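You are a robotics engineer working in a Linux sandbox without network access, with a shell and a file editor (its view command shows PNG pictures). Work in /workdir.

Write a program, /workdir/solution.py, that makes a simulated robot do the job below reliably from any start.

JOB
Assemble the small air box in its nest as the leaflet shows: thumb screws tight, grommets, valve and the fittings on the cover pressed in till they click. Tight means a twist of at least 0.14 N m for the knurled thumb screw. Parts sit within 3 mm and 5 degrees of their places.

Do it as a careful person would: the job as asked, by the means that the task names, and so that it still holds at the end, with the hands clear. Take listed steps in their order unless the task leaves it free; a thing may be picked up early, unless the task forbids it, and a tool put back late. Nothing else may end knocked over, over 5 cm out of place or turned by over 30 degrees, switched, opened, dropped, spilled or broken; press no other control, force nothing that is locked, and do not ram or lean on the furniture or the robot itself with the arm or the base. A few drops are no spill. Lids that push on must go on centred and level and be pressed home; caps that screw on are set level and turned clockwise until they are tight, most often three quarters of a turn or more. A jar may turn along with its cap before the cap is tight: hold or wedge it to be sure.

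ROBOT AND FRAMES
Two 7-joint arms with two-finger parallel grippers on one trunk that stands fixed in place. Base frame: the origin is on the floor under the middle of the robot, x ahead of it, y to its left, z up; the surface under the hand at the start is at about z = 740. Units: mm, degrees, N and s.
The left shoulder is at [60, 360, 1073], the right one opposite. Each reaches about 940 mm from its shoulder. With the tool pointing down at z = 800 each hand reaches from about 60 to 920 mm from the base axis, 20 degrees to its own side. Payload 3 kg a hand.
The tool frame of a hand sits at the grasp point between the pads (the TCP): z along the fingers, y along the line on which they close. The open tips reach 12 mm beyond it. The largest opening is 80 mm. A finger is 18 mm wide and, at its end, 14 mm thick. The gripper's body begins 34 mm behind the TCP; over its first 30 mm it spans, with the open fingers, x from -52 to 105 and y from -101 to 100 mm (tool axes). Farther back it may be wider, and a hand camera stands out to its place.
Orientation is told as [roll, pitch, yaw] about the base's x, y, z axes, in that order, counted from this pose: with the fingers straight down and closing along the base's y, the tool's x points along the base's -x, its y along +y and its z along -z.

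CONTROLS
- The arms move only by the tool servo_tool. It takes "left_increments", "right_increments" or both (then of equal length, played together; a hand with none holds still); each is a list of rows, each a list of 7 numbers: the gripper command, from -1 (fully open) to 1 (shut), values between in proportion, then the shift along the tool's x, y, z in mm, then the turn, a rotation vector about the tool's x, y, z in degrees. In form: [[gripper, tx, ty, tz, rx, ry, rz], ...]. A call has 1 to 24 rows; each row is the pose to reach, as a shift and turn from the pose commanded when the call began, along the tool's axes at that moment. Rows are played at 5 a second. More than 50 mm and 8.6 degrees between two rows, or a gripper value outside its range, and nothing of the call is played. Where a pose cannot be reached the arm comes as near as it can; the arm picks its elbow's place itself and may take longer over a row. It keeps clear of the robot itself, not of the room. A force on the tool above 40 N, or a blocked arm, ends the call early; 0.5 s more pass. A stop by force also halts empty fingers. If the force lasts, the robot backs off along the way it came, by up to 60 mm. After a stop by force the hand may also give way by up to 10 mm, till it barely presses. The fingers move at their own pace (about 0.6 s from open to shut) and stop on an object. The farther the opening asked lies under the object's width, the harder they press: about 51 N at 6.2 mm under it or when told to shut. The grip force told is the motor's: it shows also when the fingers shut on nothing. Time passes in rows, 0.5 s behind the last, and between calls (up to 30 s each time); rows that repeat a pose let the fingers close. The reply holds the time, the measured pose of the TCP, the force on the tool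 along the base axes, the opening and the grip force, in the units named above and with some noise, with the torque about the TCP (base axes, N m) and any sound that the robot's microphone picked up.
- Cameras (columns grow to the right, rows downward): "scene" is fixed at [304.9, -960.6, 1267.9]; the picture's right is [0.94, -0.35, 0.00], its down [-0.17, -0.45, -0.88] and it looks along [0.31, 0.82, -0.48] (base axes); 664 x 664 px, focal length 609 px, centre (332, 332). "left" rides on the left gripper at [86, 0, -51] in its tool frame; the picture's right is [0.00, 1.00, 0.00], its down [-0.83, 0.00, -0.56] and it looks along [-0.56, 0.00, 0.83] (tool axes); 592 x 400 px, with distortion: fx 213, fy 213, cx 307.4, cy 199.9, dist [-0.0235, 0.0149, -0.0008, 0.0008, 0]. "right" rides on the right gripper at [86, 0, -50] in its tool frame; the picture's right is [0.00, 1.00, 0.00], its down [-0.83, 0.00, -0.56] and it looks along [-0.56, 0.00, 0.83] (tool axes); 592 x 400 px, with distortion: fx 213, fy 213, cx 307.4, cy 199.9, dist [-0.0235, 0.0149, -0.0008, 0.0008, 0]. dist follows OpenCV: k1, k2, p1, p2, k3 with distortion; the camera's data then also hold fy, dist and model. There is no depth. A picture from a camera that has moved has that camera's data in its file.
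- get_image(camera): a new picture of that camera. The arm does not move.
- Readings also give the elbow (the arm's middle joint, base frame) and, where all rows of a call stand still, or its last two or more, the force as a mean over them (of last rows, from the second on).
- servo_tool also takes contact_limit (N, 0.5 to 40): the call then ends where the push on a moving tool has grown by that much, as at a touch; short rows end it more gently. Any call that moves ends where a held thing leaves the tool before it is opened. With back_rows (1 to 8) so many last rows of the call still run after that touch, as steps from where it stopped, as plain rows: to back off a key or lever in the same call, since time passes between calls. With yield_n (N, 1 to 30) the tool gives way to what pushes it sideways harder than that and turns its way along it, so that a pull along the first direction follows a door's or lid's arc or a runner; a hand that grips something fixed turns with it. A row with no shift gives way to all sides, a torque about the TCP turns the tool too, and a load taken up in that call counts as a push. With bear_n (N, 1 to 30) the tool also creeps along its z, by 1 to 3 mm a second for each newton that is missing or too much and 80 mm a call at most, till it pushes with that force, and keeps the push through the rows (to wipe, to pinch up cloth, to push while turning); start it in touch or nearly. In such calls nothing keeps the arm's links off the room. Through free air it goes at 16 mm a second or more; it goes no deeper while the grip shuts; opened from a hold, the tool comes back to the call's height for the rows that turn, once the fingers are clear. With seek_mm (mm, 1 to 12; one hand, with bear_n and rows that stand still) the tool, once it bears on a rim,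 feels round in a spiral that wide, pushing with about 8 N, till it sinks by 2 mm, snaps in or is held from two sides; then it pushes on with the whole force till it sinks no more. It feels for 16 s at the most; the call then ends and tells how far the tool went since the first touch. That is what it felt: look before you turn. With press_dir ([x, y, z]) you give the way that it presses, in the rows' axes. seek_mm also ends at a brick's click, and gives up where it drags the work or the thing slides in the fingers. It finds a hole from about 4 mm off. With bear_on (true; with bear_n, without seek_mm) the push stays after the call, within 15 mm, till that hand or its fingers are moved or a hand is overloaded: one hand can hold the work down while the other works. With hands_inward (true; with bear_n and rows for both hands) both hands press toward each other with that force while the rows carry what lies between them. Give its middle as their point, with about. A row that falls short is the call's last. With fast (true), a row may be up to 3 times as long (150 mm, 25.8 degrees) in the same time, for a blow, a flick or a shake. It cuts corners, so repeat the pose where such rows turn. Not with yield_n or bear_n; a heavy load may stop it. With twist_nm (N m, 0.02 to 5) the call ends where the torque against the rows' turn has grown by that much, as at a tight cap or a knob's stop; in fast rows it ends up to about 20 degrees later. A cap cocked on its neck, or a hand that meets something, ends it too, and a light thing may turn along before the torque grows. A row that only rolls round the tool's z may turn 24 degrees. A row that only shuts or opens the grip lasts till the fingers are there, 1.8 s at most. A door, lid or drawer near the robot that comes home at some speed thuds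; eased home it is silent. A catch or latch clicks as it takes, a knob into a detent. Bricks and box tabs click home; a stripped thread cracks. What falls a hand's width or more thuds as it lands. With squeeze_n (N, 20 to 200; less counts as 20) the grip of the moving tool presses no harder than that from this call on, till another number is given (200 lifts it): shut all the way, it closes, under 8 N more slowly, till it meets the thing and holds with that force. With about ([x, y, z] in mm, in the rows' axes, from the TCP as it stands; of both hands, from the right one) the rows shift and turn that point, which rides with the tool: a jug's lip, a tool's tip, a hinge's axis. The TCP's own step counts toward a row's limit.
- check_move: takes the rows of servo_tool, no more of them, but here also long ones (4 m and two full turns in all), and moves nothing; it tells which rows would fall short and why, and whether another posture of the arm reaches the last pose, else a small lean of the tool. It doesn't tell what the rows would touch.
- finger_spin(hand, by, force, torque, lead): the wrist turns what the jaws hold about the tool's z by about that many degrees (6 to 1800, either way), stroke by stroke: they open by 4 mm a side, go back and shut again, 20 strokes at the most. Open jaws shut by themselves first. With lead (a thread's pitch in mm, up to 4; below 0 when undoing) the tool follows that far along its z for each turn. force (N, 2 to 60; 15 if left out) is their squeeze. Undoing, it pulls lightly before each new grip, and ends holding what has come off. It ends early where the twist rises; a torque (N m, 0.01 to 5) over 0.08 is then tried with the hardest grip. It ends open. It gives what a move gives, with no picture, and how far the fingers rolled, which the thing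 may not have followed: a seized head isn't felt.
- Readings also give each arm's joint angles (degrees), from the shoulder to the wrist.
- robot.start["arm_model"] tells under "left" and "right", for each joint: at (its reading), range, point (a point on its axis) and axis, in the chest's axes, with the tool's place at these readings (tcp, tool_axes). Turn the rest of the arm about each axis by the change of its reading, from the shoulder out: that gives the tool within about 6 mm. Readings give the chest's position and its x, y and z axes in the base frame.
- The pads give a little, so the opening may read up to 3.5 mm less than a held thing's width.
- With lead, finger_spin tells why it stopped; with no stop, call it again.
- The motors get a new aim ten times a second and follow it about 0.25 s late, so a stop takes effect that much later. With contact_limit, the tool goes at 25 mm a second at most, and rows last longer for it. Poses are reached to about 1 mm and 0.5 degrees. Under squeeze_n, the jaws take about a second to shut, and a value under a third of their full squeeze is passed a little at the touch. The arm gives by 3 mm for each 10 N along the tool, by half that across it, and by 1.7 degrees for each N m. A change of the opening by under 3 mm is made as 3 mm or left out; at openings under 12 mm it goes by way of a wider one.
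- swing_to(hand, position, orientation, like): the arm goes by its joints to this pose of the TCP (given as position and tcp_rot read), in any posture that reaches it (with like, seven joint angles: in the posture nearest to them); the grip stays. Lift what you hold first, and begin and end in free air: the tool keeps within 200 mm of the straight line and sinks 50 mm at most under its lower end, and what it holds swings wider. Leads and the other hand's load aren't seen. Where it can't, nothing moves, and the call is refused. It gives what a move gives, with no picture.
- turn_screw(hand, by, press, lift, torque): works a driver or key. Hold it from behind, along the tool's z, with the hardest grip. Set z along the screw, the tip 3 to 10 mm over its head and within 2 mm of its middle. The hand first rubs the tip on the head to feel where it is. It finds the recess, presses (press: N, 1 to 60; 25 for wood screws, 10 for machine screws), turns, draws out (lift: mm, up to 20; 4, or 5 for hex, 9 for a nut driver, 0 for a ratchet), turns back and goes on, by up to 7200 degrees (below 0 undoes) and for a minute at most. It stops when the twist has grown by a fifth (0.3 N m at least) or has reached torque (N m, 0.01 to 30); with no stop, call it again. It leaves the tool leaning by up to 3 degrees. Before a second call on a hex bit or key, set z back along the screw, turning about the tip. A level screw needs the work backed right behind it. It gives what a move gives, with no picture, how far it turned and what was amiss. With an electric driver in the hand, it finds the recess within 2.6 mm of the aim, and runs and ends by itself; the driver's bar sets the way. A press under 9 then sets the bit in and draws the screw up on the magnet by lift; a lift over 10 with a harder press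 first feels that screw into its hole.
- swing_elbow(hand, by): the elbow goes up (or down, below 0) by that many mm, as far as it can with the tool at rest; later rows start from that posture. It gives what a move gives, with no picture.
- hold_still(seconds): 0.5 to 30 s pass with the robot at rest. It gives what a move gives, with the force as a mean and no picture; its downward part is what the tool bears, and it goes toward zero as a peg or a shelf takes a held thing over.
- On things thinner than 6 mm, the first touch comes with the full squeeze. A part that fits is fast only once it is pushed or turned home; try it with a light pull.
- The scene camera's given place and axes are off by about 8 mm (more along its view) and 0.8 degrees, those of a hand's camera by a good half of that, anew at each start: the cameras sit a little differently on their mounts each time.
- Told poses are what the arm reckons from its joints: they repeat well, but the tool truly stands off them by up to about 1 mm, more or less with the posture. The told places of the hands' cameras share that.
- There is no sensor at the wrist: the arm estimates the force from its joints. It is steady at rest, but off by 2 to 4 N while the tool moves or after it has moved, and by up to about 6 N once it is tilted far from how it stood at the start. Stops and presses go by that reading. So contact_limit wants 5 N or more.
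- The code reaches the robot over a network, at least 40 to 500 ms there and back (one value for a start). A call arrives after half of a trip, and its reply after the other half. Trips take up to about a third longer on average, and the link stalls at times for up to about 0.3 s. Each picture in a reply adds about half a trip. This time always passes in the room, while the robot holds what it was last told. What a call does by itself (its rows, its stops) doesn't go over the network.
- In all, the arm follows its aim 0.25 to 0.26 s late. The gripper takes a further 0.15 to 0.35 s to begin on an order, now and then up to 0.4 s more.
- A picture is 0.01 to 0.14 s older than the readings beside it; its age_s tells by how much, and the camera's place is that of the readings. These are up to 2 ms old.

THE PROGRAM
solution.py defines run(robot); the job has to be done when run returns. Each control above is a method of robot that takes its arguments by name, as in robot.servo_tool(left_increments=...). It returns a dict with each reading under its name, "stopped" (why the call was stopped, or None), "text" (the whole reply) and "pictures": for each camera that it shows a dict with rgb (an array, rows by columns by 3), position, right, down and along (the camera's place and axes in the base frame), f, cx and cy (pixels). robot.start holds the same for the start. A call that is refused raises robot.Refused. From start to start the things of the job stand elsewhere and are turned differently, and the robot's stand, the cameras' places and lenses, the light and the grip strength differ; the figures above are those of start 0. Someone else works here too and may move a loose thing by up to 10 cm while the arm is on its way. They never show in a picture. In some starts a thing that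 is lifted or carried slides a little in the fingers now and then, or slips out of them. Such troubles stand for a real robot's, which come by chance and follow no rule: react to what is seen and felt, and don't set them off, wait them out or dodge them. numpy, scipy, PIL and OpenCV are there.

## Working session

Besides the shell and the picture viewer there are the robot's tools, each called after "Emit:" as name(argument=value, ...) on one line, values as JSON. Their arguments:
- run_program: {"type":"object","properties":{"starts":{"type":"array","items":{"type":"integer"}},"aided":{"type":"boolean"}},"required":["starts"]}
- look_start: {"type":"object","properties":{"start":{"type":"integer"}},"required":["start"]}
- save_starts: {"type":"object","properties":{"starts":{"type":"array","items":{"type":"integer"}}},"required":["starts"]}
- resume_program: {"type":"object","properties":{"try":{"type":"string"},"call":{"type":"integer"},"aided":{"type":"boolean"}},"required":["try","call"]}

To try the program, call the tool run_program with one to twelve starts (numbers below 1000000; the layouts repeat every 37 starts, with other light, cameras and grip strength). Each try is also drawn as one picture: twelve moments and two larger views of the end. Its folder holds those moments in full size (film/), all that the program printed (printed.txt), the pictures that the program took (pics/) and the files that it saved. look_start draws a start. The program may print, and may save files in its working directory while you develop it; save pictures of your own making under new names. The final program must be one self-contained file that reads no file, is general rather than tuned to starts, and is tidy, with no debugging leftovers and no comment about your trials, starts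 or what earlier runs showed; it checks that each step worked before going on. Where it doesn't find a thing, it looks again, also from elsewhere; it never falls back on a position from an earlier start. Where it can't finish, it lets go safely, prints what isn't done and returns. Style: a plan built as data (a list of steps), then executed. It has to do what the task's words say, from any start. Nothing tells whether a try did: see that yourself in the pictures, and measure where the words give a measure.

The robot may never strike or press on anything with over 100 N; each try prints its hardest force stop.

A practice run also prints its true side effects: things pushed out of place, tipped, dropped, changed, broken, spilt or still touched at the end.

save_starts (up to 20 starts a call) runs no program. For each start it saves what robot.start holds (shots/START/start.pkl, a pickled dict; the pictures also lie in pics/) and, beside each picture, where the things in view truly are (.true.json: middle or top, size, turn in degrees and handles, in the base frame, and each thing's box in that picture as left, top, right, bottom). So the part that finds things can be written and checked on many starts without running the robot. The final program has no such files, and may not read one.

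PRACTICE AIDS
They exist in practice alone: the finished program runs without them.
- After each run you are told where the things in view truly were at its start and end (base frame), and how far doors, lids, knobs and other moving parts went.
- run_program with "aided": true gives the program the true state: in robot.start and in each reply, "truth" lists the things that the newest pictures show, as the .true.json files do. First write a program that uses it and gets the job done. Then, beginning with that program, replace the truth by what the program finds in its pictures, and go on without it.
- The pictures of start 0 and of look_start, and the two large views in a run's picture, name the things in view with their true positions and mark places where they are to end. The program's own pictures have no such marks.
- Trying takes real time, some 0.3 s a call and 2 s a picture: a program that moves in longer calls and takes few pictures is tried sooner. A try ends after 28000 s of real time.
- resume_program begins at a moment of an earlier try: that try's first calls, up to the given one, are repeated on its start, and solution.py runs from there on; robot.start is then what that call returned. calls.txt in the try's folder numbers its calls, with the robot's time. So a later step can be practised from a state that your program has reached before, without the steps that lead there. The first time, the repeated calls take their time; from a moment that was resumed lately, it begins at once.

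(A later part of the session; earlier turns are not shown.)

```bash
cd /workdir && cat src/70_job.py src/80_run.py
```

```text
# -------------------------------------------------------------------- the job

@dataclass(frozen=True, eq=False)
class Seat:
    """Where a part goes, in the frame of its base. Heights count from there."""
    kind: str
    base: str
    pose: np.ndarray
    entry: float            # the height at which the part meets the rim of its place
    let_go: float           # the height at which the jaws may open
    push: float = 0         # the force with which it is pushed home
    rest: float = 0         # for parts that click in: the height at which they lie before that
    steadied: bool = False  # whether the other hand holds the box meanwhile


def ring(radius, *angles):
    return [radius * turn(Z, a + b) @ X for a in angles for b in (0, 180)]


SCREW_HEAD = 21.3
FOOTHOLDS = {"housing": [(92 * s, y, 62) for s in SIGNS for y in range(-54, 55, 18)],         # where the box may be held down
             "cover": [(x, y, 22.7) for x in range(-75, 76, 25) for y in range(-44, 45, 22)]}
# The offsets from its aim at which a part is tried in its place, in rounds with a new look before each.
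PECKS = ([0 * X] + ring(1.1, 0, 60, 120), [0 * X] + ring(1.9, 30, 90, 150), ring(0.7, 90) + ring(2.2, 0, 60, 120))


class Job(Bench):
    """Picks parts up and fits them."""

    def __init__(self, robot, wanted):
        super().__init__(robot, wanted)
        self.done, self.pressed, self.tries, self.random = set(), set(), Counter(), np.random.default_rng(0)
        self.sore, self.faults = [], Counter()      # tool poses that have failed, and how often each seat or thing has

    def seated(self, seat, above=0.0):
        return Thing(seat.kind, SHAPES[seat.kind], raised(self.the(seat.base).pose @ seat.pose, above))

    def target(self, seat, arms, choice=None):
        """The site of a seat. Where the box is to be held, the arm on the far side is wanted for that."""
        end = site(self.seated(seat, seat.let_go), arms, self.relief(), self.sore, choice, shy=seat.steadied)
        end.prices += [[5 * (seat.steadied and arm is not self.nearer_arm(end.thing.middle))] for arm in arms]
        end.seat = seat
        return end

    def table_sites(self, kind, arms, choice=None, as_it_is=None):
        """Sites on the bare table where a part can be set down."""
        (x, y), relief = self.the("housing").pose[:2, 3], self.relief()
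        wide, count = (600, 4) if HANDLING[kind].large else (450, 2)
        return [site(thing, arms, relief, self.sore, choice, HANDLING[kind].rights, price)
                for spot in free_spots(kind, self.arms, relief, (x - 240, x + 100, y - wide, y + wide), count)
                for thing, price in resting(kind, spot, as_it_is)]

    def stops(self, kind):
        """Pairs of sites for setting a part down and taking it up again: on the table, or in a free hole of the trays."""
        relief = self.relief()
        stops = [(down, site(down.thing, self.arms, relief, self.sore)) for down in self.table_sites(kind, self.arms)]
        for hole, yaw in itertools.product(HANDLING[kind].holes, range(0, 360, 30)):
            seat = Seat(kind, "trays", flat(*hole, yaw), 8, 2)
            thing = self.seated(seat)
            if relief.at(thing.middle, 26) < thing.pose[2, 3] + seat.entry + 2:
                stop = site(thing, self.arms, relief, self.sore)
                stop.seat = seat
                stops.append((stop, stop))
        return stops

    def way(self, thing, seat, toll=2.0):
        """The moves that take a part to its seat. Without a seat, or from a tight spot, the one that takes it into the open."""
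        start, lying = [site(thing, self.arms, self.relief(), self.sore)], thing.pose[:3, :3]
        ends = [self.target(seat, self.arms)] if seat else self.table_sites(thing.kind, self.arms)
        way = cheapest_way(start, ends)
        if seat and not (way and way[0].price < 3 + toll):
            way = cheapest_way(start, ends, self.stops(thing.kind), toll)
        if tilt(thing.pose) > 150 and thing.kind in ("bush", "screw"):      # it stands on its head, and is let go so that it topples
            lying = turn(X, 118)
            way = way or cheapest_way(start, self.table_sites(thing.kind, self.arms, None, lying))
        effort = way[0].effort if way else np.inf
        if effort > 5.5 and not HANDLING[thing.kind].large:
            tight = pinch(thing, self.arms, self.relief(thing), self.sore, self.random)
            if tight.prices.min() + 2.5 < effort:
                return cheapest_way([tight], self.table_sites(thing.kind, self.arms, tight.grasps, lying)) or way
        return way

    def choose(self, seat):
        """The part that is easiest to take to a seat, and an arm for it."""
        def price(move):
            thing = move.start.thing
            return min(move.price, move.start.prices.min() + 6, 99) - 3 * thing.score + 5 * self.caged(thing)

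        relief, end = self.relief(), self.target(seat, self.arms)
        move = min((Move(site(thing, self.arms, relief, self.sore), end) for thing in self.loose(seat.kind)), key=price)
        return move.start.thing, self.arms[move.arm] if move.price < np.inf else self.nearer_arm(move.start.thing.middle)

    def find(self, seat):
        """The part for a seat, seen from close by. One in doubt is taken only if the whole bench shows no better."""
        for _ in range(2):
            for _ in itertools.chain([None], self.search(seat.kind)):
                while self.loose(seat.kind):
                    thing, arm = self.choose(seat)
                    if self.examine(arm, thing) and not self.uncage(thing):
                        return thing
            self.refuted.clear()
            self.obscure.add(seat.kind)
        raise DeadEnd(f"no {seat.kind} is to be seen")

    def grip(self, arm, kind, width):
        """Closes the jaws on a part, on a hard one by stages so as not to jolt it. False if it isn't about that wide."""
        handling = HANDLING[kind]
        for opening in () if handling.squash else (width + 3.2, width - 0.2):
            if 12 < opening < arm.asked - 3:
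                arm.jaws(opening, squeeze_n=handling.squeeze)
        for _ in range(1 + bool(handling.squash)):
            arm.jaws(handling.squash * width, squeeze_n=handling.squeeze)
        return arm.grip_force > 3.5 and arm.opening < width + 2.5 and (handling.squash or arm.opening > width - 4.5)

    def take(self, move):
        """Grips a part and lifts it."""
        arm, thing = self.arms[move.arm], move.start.thing
        self.travel(arm, raised(move.take, 35), move.opening)
        seen = fit(thing, [arm.look()], self.beside(thing), (5, 3, 2, 1.5), SLIDING, thing)
        self.sore.append(move.take)
        if seen.score < 0.15:
            self.faults[thing] += 1
            if self.faults[thing] > 1:
                self.refute(thing)
            raise Setback(f"the {thing.kind} is not where it was")
        tool = shifted(move.take, 0.75 * (seen.middle - thing.middle))
        arm.settle(raised(tool, 28))
        if arm.feel(tool) > 2:
            raise Setback(f"the hand met something on its way to the {thing.kind}")
        as_planned = self.grip(arm, thing.kind, move.width)
        if not (as_planned or move.start.pinched and arm.opening > 3 and arm.grip_force > 3.5):
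            arm.jaws(move.opening)
            raise Setback(f"the jaws did not close on the {thing.kind} as planned")
        self.things.remove(thing)
        arm.held = thing.at(shifted(inverse(move.grasp), (tool - arm.pose)[2, 3] * arm.pose[2, :3]))
        arm.width, arm.gripped = move.width if as_planned else arm.opening + 1, arm.opening
        self.heard -= CLICKS
        arm.move(raised(arm.pose, 35), speed=70)
        self.check_load(arm, arm.look())
        self.sore.pop()
        return arm

    def check_load(self, arm, view):
        """Measures how the held part lies between the jaws."""
        held = arm.held
        slides = [held.pose] + [shifted(held.pose, d * way) for d in (-3, 3, 7) for way in (Z, -arm.pose[2, :3])] \
            + [twisted(held.pose, turn(Y, a), 7 * Z) for a in (-14, 14)]
        squashes = [1] + [(arm.opening + 1) / arm.width] * bool(8 < arm.opening < arm.width - 2.5)
        fits = [fit(held.at(T), [view.from_tool(squash)], (), (4, 3, 2, 1.5), IN_JAWS, held.at(T))
                for T in slides for squash in squashes]
        best = max(fits, key=lambda t: t.score * (1.2 if t in fits[:len(squashes)] else 1))
        if not arm.holding or arm.gripped < 3 and best.score < 0.2:
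            raise Lost(f"the {held.kind} is not in the hand")
        arm.held = best if best.score > 0.2 else held

    @staticmethod
    def grasp(arm):
        """The choice of grasps of a loaded hand: the one it has, and dearer ones close to it for borderline cases."""
        near = [np.eye(4)] + [twisted(frame(-1.2 * Z), turn(Y, lean), 8 * Z) for lean in (0, -4, 4)]
        return inverse(arm.held.pose) @ near, np.full(4, arm.width), np.array([0, 12, 13, 13])

    def release(self, arm, opening):
        thing, arm.held = arm.held.at(arm.pose @ arm.held.pose), None
        self.things.append(thing)
        arm.jaws(opening)
        arm.move(raised(arm.pose, 25), speed=70)
        return thing

    def set_down(self, arm, end=None):
        """Sets the held part on the table: at a planned site if that will do, else at the easiest."""
        kind, choice = arm.held.kind, self.grasp(arm)
        sites = [site(end.thing, [arm], self.relief(), self.sore, choice, HANDLING[kind].rights)] if end else []
        if not sites or sites[0].prices.min() > 8:
            sites += self.table_sites(kind, [arm], choice, (arm.pose @ arm.held.pose)[:3, :3])
        best = min((Move(s, s) for s in sites), key=lambda move: move.price, default=None)
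        if not best or best.price == np.inf:
            raise Setback(f"there is no place for the {kind}")
        self.sore.append(best.give)
        self.travel(arm, raised(best.give, 14))
        arm.feel(raised(best.give, -2))
        self.sore.pop()
        return self.release(arm, best.opening)

    def foothold(self, arm, base, poses):
        """A pose in which the other hand's fingertips bear on the box, clear of this hand in all of its poses."""
        helper, relief = self.other(arm), self.relief()
        own = KDTree(np.vstack([place(pose, HULL) for pose in poses]))
        tools = fingertips(place(base.pose, FOOTHOLDS[base.kind]), (-28, -14, 14, 28))
        apart = (place(poses[0], -230 * Z) - tools[:, :3, 3] + 230 * tools[:, :3, 2])[:, 1] * arm.chain.side
        tools = tools[apart > 150]      # the wrists keep to their own sides
        prices = stance_prices(tools, helper.chain.solve(tools)[1] - 10, self.sore) + relief.crowding(tools, BODY, BODY_GRADES) \
            + relief.crowding(raised(tools, 4), finger_points(0), FINGER_GRADES)
        for k in np.flatnonzero(prices < np.inf):
            points = place(tools[k], np.vstack([BODY, finger_points(0)[::20]]))
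            room = own.query([points, points + 30 * Z, points + 60 * Z], distance_upper_bound=50)[0].min()
            prices[k] += (50 - min(room, 50)) / 10 if room > 16 else np.inf
        return tools[np.argmin(prices)] if prices.min(initial=np.inf) < np.inf else None

    def steady(self, arm, base, poses):
        """The other hand holds the box down in its nest, if there is room for it, till either hand travels on."""
        helper, tool = self.other(arm), self.foothold(arm, base, poses)
        if tool is not None:
            way_out = [raised(tool, 60), shifted(tool, (0, helper.chain.side * 120, 60))]
            self.sore.append(tool)
            self.go(helper, way_out[1], 0)
            self.helper = helper, way_out
            helper.follow(between(way_out[1], way_out[0], 30) + between(way_out[0], raised(tool, 8), 20))
            if abs(helper.feel(raised(tool, -5)) - 5) < 3.5:
                helper.bear(20, bear_on=True)
                self.sore.pop()

    def insert(self, arm, seat, base=None):
        """Puts the held part into its place and lets it go. The base is looked at from there, unless it is given."""
        known, hover, hidden = self.the(seat.base), seat.entry + 14, bool(base)
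        target = self.target(seat, [arm], self.grasp(arm))
        move = Move(target, target)
        if move.price == np.inf:
            raise Setback(f"the {seat.kind} can't be fitted with this grasp")
        base, home = base or known, inverse(known.pose) @ raised(move.give, -seat.let_go) @ inverse(move.grasp)
        shallow = seat.rest > seat.entry - 4        # its height doesn't tell whether it is in: that has to be felt for

        def tool(above, aside=0 * X):
            return shifted(base.pose @ home @ inverse(arm.held.pose), above * Z + turn(Z, heading(move.give)) @ aside)

        def high():
            return arm.pose[2, 3] - tool(0)[2, 3]

        def goes_in(aside):
            arm.settle(tool(high(), aside))
            arm.feel(tool(seat.let_go - 1.5, aside), 6 if seat.kind in LARGE else 11)
            if shallow and high() > seat.let_go + 1.5:
                arm.bear(20, 3, seek_mm=3)
            if high() < seat.let_go + 2 or shallow and "sank" in arm.trouble and high() < seat.entry + 1:
                if seat.kind == "screw":        # like a pin, it draws the cover into line with the thread below
                    off = ((self.the("housing").pose - known.pose) @ seat.pose)[:3, 3] * (1, 1, 0)
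                    arm.settle(shifted(tool(high(), aside), off))
                    known.pose = shifted(known.pose, off)
                return True
            arm.move(raised(arm.pose, max(seat.entry + 3 - high(), 3)))
            return False

        self.travel(arm, tool(hover))
        if seat.steadied:
            self.steady(arm, known, [tool(above) for above in np.linspace(0, hover + 20, 4)])
        for pecks in PECKS:
            for _ in range(3):
                view = arm.look()
                self.check_load(arm, view)
                base = base if hidden else self.sighted(known, [view])
                miss = gap(arm.pose, tool(hover))
                arm.settle(tool(hover))
                if miss[0] < 1.5 and miss[1] < 2:
                    break
            arm.feel(tool(seat.entry + 3))
            if any(map(goes_in, [0 * X] if shallow else pecks)) and not (seat.kind == "screw" and self.has_slid(arm)):
                return self.release(arm, move.opening)
            arm.move(raised(arm.pose, hover - high()), speed=70)
        self.sore.append(tool(seat.let_go))
        raise Setback(f"the {seat.kind} does not go in")

    def has_slid(self, arm):
        """Whether the held part has given way between the jaws."""
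        before = arm.held
        self.check_load(arm, arm.look())
        moved = gap(before.pose, arm.held.pose)[0] > 3.5 or angle(before.pose[:3, 2], arm.held.pose[:3, 2]) > 8
        return moved and arm.held.score > 0.35

    def locate(self, thing, seat):
        """Looks how a part lies on its base. False if it is off its seat."""
< truncated lines 271-276 >
...views).pose) @ seen.pose
        if not self.lies_in(thing, seat):
            return False
        thing.pose = flat(*thing.pose[:2, 3], self.seated(seat).pose[2, 3], heading(thing.pose))
        return True

    def locate_base(self, seat):
        self.locate(*next((thing, its) for its, thing in self.fitted.items() if its.kind == seat.base))

    def lies_in(self, thing, seat):
        """Whether a part lies in a seat, if not yet pressed home."""
        symmetry, offset = HANDLING[seat.kind].symmetry, inverse(self.seated(seat).pose) @ thing.pose
        offset[2, 3] -= np.clip(offset[2, 3], 0, seat.rest)
        distance, turned = min((gap(flat(0, 0, 0, k * 360 / symmetry), offset) for k in range(symmetry)), key=lambda g: g[1])
        return distance < 2 and (tilt(offset) < 8 if symmetry > 2 else turned < (1.5 if thing.shape.radius > 50 else 4))

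    def set_aside(self, thing):
        if self.examine(self.nearer_arm(thing.middle), thing):
            self.carry(thing, None)

    def riders(self, thing):
        """The small loose parts that lie within a thing's outline."""
        outline = cv2.convexHull(thing.skin[:, :2].astype("f4"))
        return [t for t in self.loose() if t.kind in SMALL and max(cv2.pointPolygonTest(outline, tuple(p[:2]), True) for p in t.skin[::5]) > 1]

    def caged(self, thing):
        """Whether a part lies low in a cell of the grid, where the fingers can hardly get at it."""
        return tilt(thing.pose) > 15 and thing.skin[:, 2].min() < TABLE + 4 and any(thing in self.riders(t) for t in self.loose("grid"))

    def uncage(self, thing):
        """Frees a caged part by lifting the grid away. False if it isn't caged, or if that can't be done."""
        if not self.caged(thing) or self.faults["grid"] > 2 or not self.way(self.the("grid"), None):
            return False
        self.faults["grid"] += 1
        grid = self.the("grid")
        for rider in self.riders(grid):
            if not self.caged(rider):
                self.set_aside(rider)
        self.set_aside(grid)
        return True

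    def clear_off(self, thing):
        for rider in self.riders(thing):
            self.set_aside(rider)

    def make_room(self, thing):
        """Sets aside the nearest loose thing that may be in the way of the hand."""
        def distance(other):
            return np.linalg.norm(other.skin - thing.middle, axis=1).min()

        for other in sorted((t for t in self.loose() if t is not thing and distance(t) < 110), key=distance):
            if self.way(other, None):
                return self.set_aside(other)

    def carry(self, thing, seat):
        """Takes a part to its seat, by way of the table if one grasp won't do, and gives it as it lies then."""
        for toll in range(2, 14, 2):
            way = self.way(thing, seat, toll)
            if not way:
                if seat:
                    self.make_room(thing)
                raise Setback(f"there was no way to grip the {thing.kind}")
            arm, end = self.arms[way[0].arm], way[0].end
            if seat and end.seat is seat:
                base = None
                if seat.kind in LARGE:      # it will hide its base, so that is looked at first
                    self.travel(arm, raised(way[0].give, 60), 80)
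                    base = self.sighted(self.the(seat.base), [arm.look()])
                return self.insert(self.take(way[0]), seat, base)
            thing = self.insert(self.take(way[0]), end.seat) if end.seat else self.set_down(self.take(way[0]), end)
            if not self.examine(self.arms[way[len(way) > 1].arm], thing) and seat:
                raise Setback(f"the {thing.kind} is not where it was set down")
            if not seat:
                return thing
        raise Setback(f"the {thing.kind} does not come to lie as needed")

    def fit_part(self, seat):
        """Finds a part and puts it in its place. One that lies there already is left, unless that has been tried."""
        thing = next((t for t in self.loose(seat.kind) if self.faults[seat] < 2 and self.lies_in(t, seat)), None)
        if not thing:
            self.clear_off(self.seated(seat))
            thing = self.find(seat)
            if thing.kind in LARGE:
                self.clear_off(thing)
            thing = self.carry(thing, seat)
        if not seat.push and seat.kind != "screw" and not self.locate(thing, seat):     # the others are checked by touch
            raise Setback(f"the {seat.kind} does not lie true")
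        self.fitted[seat] = thing

    def unfit(self, arm, seat, why):
        """Takes note that a part is not in its place after all, and that the one under it has to be checked."""
        self.faults[seat] += 1
        self.pressed.discard(seat)
        self.done -= {step for step in self.done if step.seat is seat
                      or step.action is Job.press and np.allclose(step.seat.pose[:2, 3], seat.pose[:2, 3])}
        self.examine(arm, self.fitted.pop(seat))
        return Setback(why)

    def inspect(self, seat):
        """Looks whether a part is still in its seat."""
        thing, relief = self.fitted[seat], self.relief(self.fitted[seat])
        arm, top = self.nearer_arm(thing.middle), thing.skin[thing.skin[:, 2] > thing.skin[:, 2].max() - 7]
        views = self.look_round(arm, top[::len(top) // 30], (125, 155, 195), 2, relief)
        seen = judged(fit(thing, views, self.beside(thing), (4, 3, 2, 1.5), LEVEL), views, self.beside(thing), relief)
        if seen.score < 0.12 or gap(seen.pose, thing.pose)[0] > 4:
            raise self.unfit(arm, seat, f"the {seat.kind} has left its place")

    def stance(self, tools, opening, thing):
        """The best arm and the best of some tool poses for working on a thing; no pose if there is no room."""
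        relief, prices = self.relief(thing), []
        for arm in self.arms:
            postures, room = arm.chain.solve(np.concatenate([tools, [arm.pose]]))
            prices.append(abs(postures[:-1] - postures[-1]).max(1) / 300 + 3 * (arm is not self.nearer_arm(thing.middle))
                          + np.where(room[:-1] > 0, 5 * (1 - room[:-1] / 40).clip(0) ** 2, np.inf))
        prices += relief.crowding(tools, BODY, BODY_GRADES) + relief.crowding(tools, finger_points(opening), FINGER_GRADES) \
            + angle(tools[:, :3, 2], -Z) / 4
        arm, k = np.unravel_index(np.argmin(prices), prices.shape)
        return self.arms[arm], tools[k] if prices[arm, k] < np.inf else None

    def press(self, seat):
        """Pushes a part home with the shut fingertips, harder and harder till it has clicked."""
        thing, home = self.fitted[seat], self.seated(seat)
        top = place(home.pose, (0, 0, thing.shape.skin[:, 2].max()))
        arm, tool = self.stance(fingertips(top, (0, -12, 12, -24, 24)), 0, thing)
        if tool is None or self.relief(thing).at(top) > top[2]:     # it was pressed before, and has since been built over
            return
        self.travel(arm, raised(tool, seat.entry + 5), 0)
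        high = arm.feel(raised(tool, -4)) - 4
        if -3 < high < seat.rest + 3:
            arm.bear(seat.push, 8)
            for pace in (1, 2.5, 4.5) if seat.rest else ():
                if not (self.heard & CLICKS or seat.rest > 3 and seat in self.pressed) or arm.pose[2, 3] - tool[2, 3] > 3:
                    arm.bear(15)
                    arm.play([raised(arm.pose, -depth) for depth in np.arange(pace, 16, pace)])
                    arm.bear(8)
            high = arm.pose[2, 3] - tool[2, 3]
        arm.move(raised(tool, 25), speed=70)
        leeway = 3.5 if seat.rest and self.heard & CLICKS else 2.4
        self.heard -= CLICKS
        if abs(high) > leeway:
            raise self.unfit(arm, seat, f"the {seat.kind} does not sit as deep as it should")
        thing.pose = home.pose
        self.pressed.add(seat)

    def grip_screw(self, screw):
        """Closes the jaws on the head of a screw. Gives the arm, and whether they have it."""
        heads = fingertips(place(screw.pose, (0, 0, 43.5 - TIP)), [0])
        arm, head = self.stance(heads, 32, screw)
        if head is None:
            raise Setback("there is no room for the hand at a screw")
        self.travel(arm, raised(head, 25), 32)
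        self.steady(arm, self.the("cover"), np.concatenate([raised(heads, -6), raised(heads, 25)]))
        head = shifted(head, (self.sighted(screw, [arm.look()]).middle - screw.middle) * (1, 1, 0))
        arm.settle(raised(head, 18))
        if arm.feel(head) < 3:
            arm.settle(head)
            if self.grip(arm, "screw", SCREW_HEAD):
                return arm, True
        arm.jaws(32)
        return arm, False

    def start_screw(self, seat):
        """Spins a screw half way in, so that the cover can still give to the others."""
        screw = self.fitted[seat]
        screw.pose = self.seated(seat, -0.5).pose
        arm, gripped = self.grip_screw(screw)
        if not gripped:
            raise self.unfit(arm, seat, "a screw does not stand in its hole")
        roll = arm.joints[6]
        arm.spin(900)
        arm.jaws(32)
        arm.roll_to(roll)
        screw.pose = raised(screw.pose, -2)

    def tighten(self, seat):
        """Spins a screw down onto the cover, and gives it a last turn with the hardest grip."""
        screw = self.fitted[seat]
        arm, gripped = self.grip_screw(screw)
        roll = arm.joints[6]
        if not (gripped and any(arm.spin(1800) for _ in range(4))):
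            arm.jaws(32)
            arm.roll_to(roll)
            raise Setback("a screw does not draw down")
        screw.pose[2, 3] = self.seated(seat, -5.5).pose[2, 3]
        for _ in range(6):
            arm.jaws(32)
            arm.roll_to(roll)
            self.grip(arm, "screw", SCREW_HEAD)
            arm.jaws(0, squeeze_n=200)
            arm.play([arm.pose @ flat(0, 0, 0, a) for a in range(3, 46, 3)], twist_nm=0.3)
            if "torque" in arm.trouble:
                arm.play([arm.pose @ flat(0, 0, 0, a) for a in range(3, 19, 3)])
                return arm.jaws(32)
        arm.jaws(32)
        raise Setback("a screw does not get tight")

    def hands_clear(self):
        for arm in self.arms:
            self.park(arm)

    def lay_down(self, arm):
        """Gets rid of a load: on a free spot if it can, else where the hand is."""
        for _ in range(3):
            try:
                arm.play(between(arm.pose, raised(arm.pose, 20), 14))
                self.check_load(arm, arm.look())
                return self.set_down(arm)
            except Setback as setback:
                if isinstance(setback, Lost) or not arm.held:
                    return
        arm.feel(raised(arm.pose, TABLE - arm.pose[2, 3]))
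        self.release(arm, arm.opening + 12)

    def recover(self):
        """After a setback: hands up, and what they hold back on the table. What they have lost is looked for at once."""
        for arm in self.arms:
            load = arm.held
            if load:
                self.lay_down(arm)
            if arm.pose[2, 3] < TABLE + 160:
                arm.play(between(arm.pose, raised(arm.pose, 30), 14))
            if arm.held:
                self.last_seen[load.kind], arm.held = place(arm.pose, load.middle), None
                self.refuted.clear()
                next(self.search(load.kind))

    def review(self):
        """Looks over the whole bench again."""
        self.take_stock(self.look_over(self.whole, 225, 40, self.arms), self.whole)

# ------------------------------------------------------------------- the plan

@dataclass(frozen=True, eq=False)
class Step:
    action: object
    seat: Seat = None

    def __str__(self):
        return self.action.__name__.replace("_", " ") + (f" ({self.seat.kind})" if self.seat else "")


def steps(seats, *actions):
    return [Step(action, seat) for seat in seats for action in actions]


GROMMETS = [Seat("grommet", "housing", flat(*ear, 17), entry=7.8, let_go=3, push=30, rest=1.5) for ear in EARS]
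BUSHES = [Seat("bush", "housing", flat(*ear, 18.5), entry=16.9, let_go=7, push=30) for ear in EARS]
BAFFLE = Seat("baffle", "housing", flat(-18, 0, 11), entry=22.3, let_go=1)
VALVE = Seat("valve", "housing", flat(*VALVE_BOSS, 12), entry=7.3, let_go=1, push=30, rest=5.1, steadied=True)
GRID = Seat("grid", "housing", flat(0, 0, 33.7), entry=28.3, let_go=1)
FILTER = Seat("filter", "housing", flat(0, 0, 44), entry=18, let_go=1)
COVER = Seat("cover", "housing", flat(0, 0, 63.1), entry=4.5, let_go=0.5)
SCREWS = [Seat("screw", "cover", flat(*LUGS[k], -0.6), entry=10.6, let_go=5.5) for k in (0, 3, 1, 2)]
FITTINGS = [Seat("bung", "cover", flat(*BUNG_BOSS, 24), entry=7.5, let_go=2, push=30, rest=5.6, steadied=True),
            Seat("elbow", "cover", flat(*ELBOW_BOSS, 24, 180), entry=7.5, let_go=2, push=30, rest=5.6, steadied=True),
            Seat("sensor", "cover", flat(*SENSOR_BOSS, 25.1, -90), entry=6.6, let_go=2, push=30, rest=4.5, steadied=True),
            Seat("straightener", "cover", flat(*TUBE, 43.9), entry=13.7, let_go=2, push=8, steadied=True),
            Seat("cap", "cover", flat(*TUBE, 48.1), entry=9.5, let_go=2, push=30, rest=1.3, steadied=True)]

PLAN = [
    Step(Job.survey),
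    *steps(GROMMETS + BUSHES, Job.fit_part, Job.press),
    *steps([BAFFLE], Job.fit_part),
    *steps(BUSHES, Job.inspect),
    *steps([VALVE], Job.fit_part, Job.press),
    *steps(BUSHES, Job.inspect),
    *steps([GRID, FILTER, COVER], Job.fit_part),
    *steps(SCREWS, Job.locate_base, Job.fit_part, Job.start_screw),
    *steps(SCREWS, Job.tighten),
    *steps(FITTINGS, Job.fit_part, Job.press),
    *steps(BUSHES, Job.inspect),
    Step(Job.hands_clear),
]
ATTEMPTS = 10


def attempt(job, step):
    """Carries out a step, or else recovers from the setback. After a pop, all that was pressed in is pressed again."""
    troubles = (Setback, job.arms[0].robot.Refused)
    try:
        step.action(job, *[step.seat] * bool(step.seat))
        job.done.add(step)
    except troubles as setback:
        print(f"{step}: {setback}")
        job.tries[step] += ATTEMPTS if isinstance(setback, DeadEnd) else 1
        with contextlib.suppress(*troubles):
            job.recover()
            if job.tries[step] in (3, 6) and step.action is Job.fit_part:
                job.review()
    if "pop" in job.heard and job.faults["pop"] < ATTEMPTS:
        job.heard.clear()
        job.faults["pop"] += 1
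        job.done -= {other for other in job.done if other.action is Job.press}


def run(robot):
    job = Job(robot, Counter(step.seat.kind for step in PLAN if step.action is Job.fit_part))
    while (to_do := [step for step in PLAN if step not in job.done]) and job.tries[to_do[0]] < ATTEMPTS:
        attempt(job, to_do[0])
    if to_do:
        attempt(job, PLAN[-1])
        print("Not done:", ", ".join(str(step) for step in PLAN if step not in job.done))
    else:
        print("The air box is assembled.")
```

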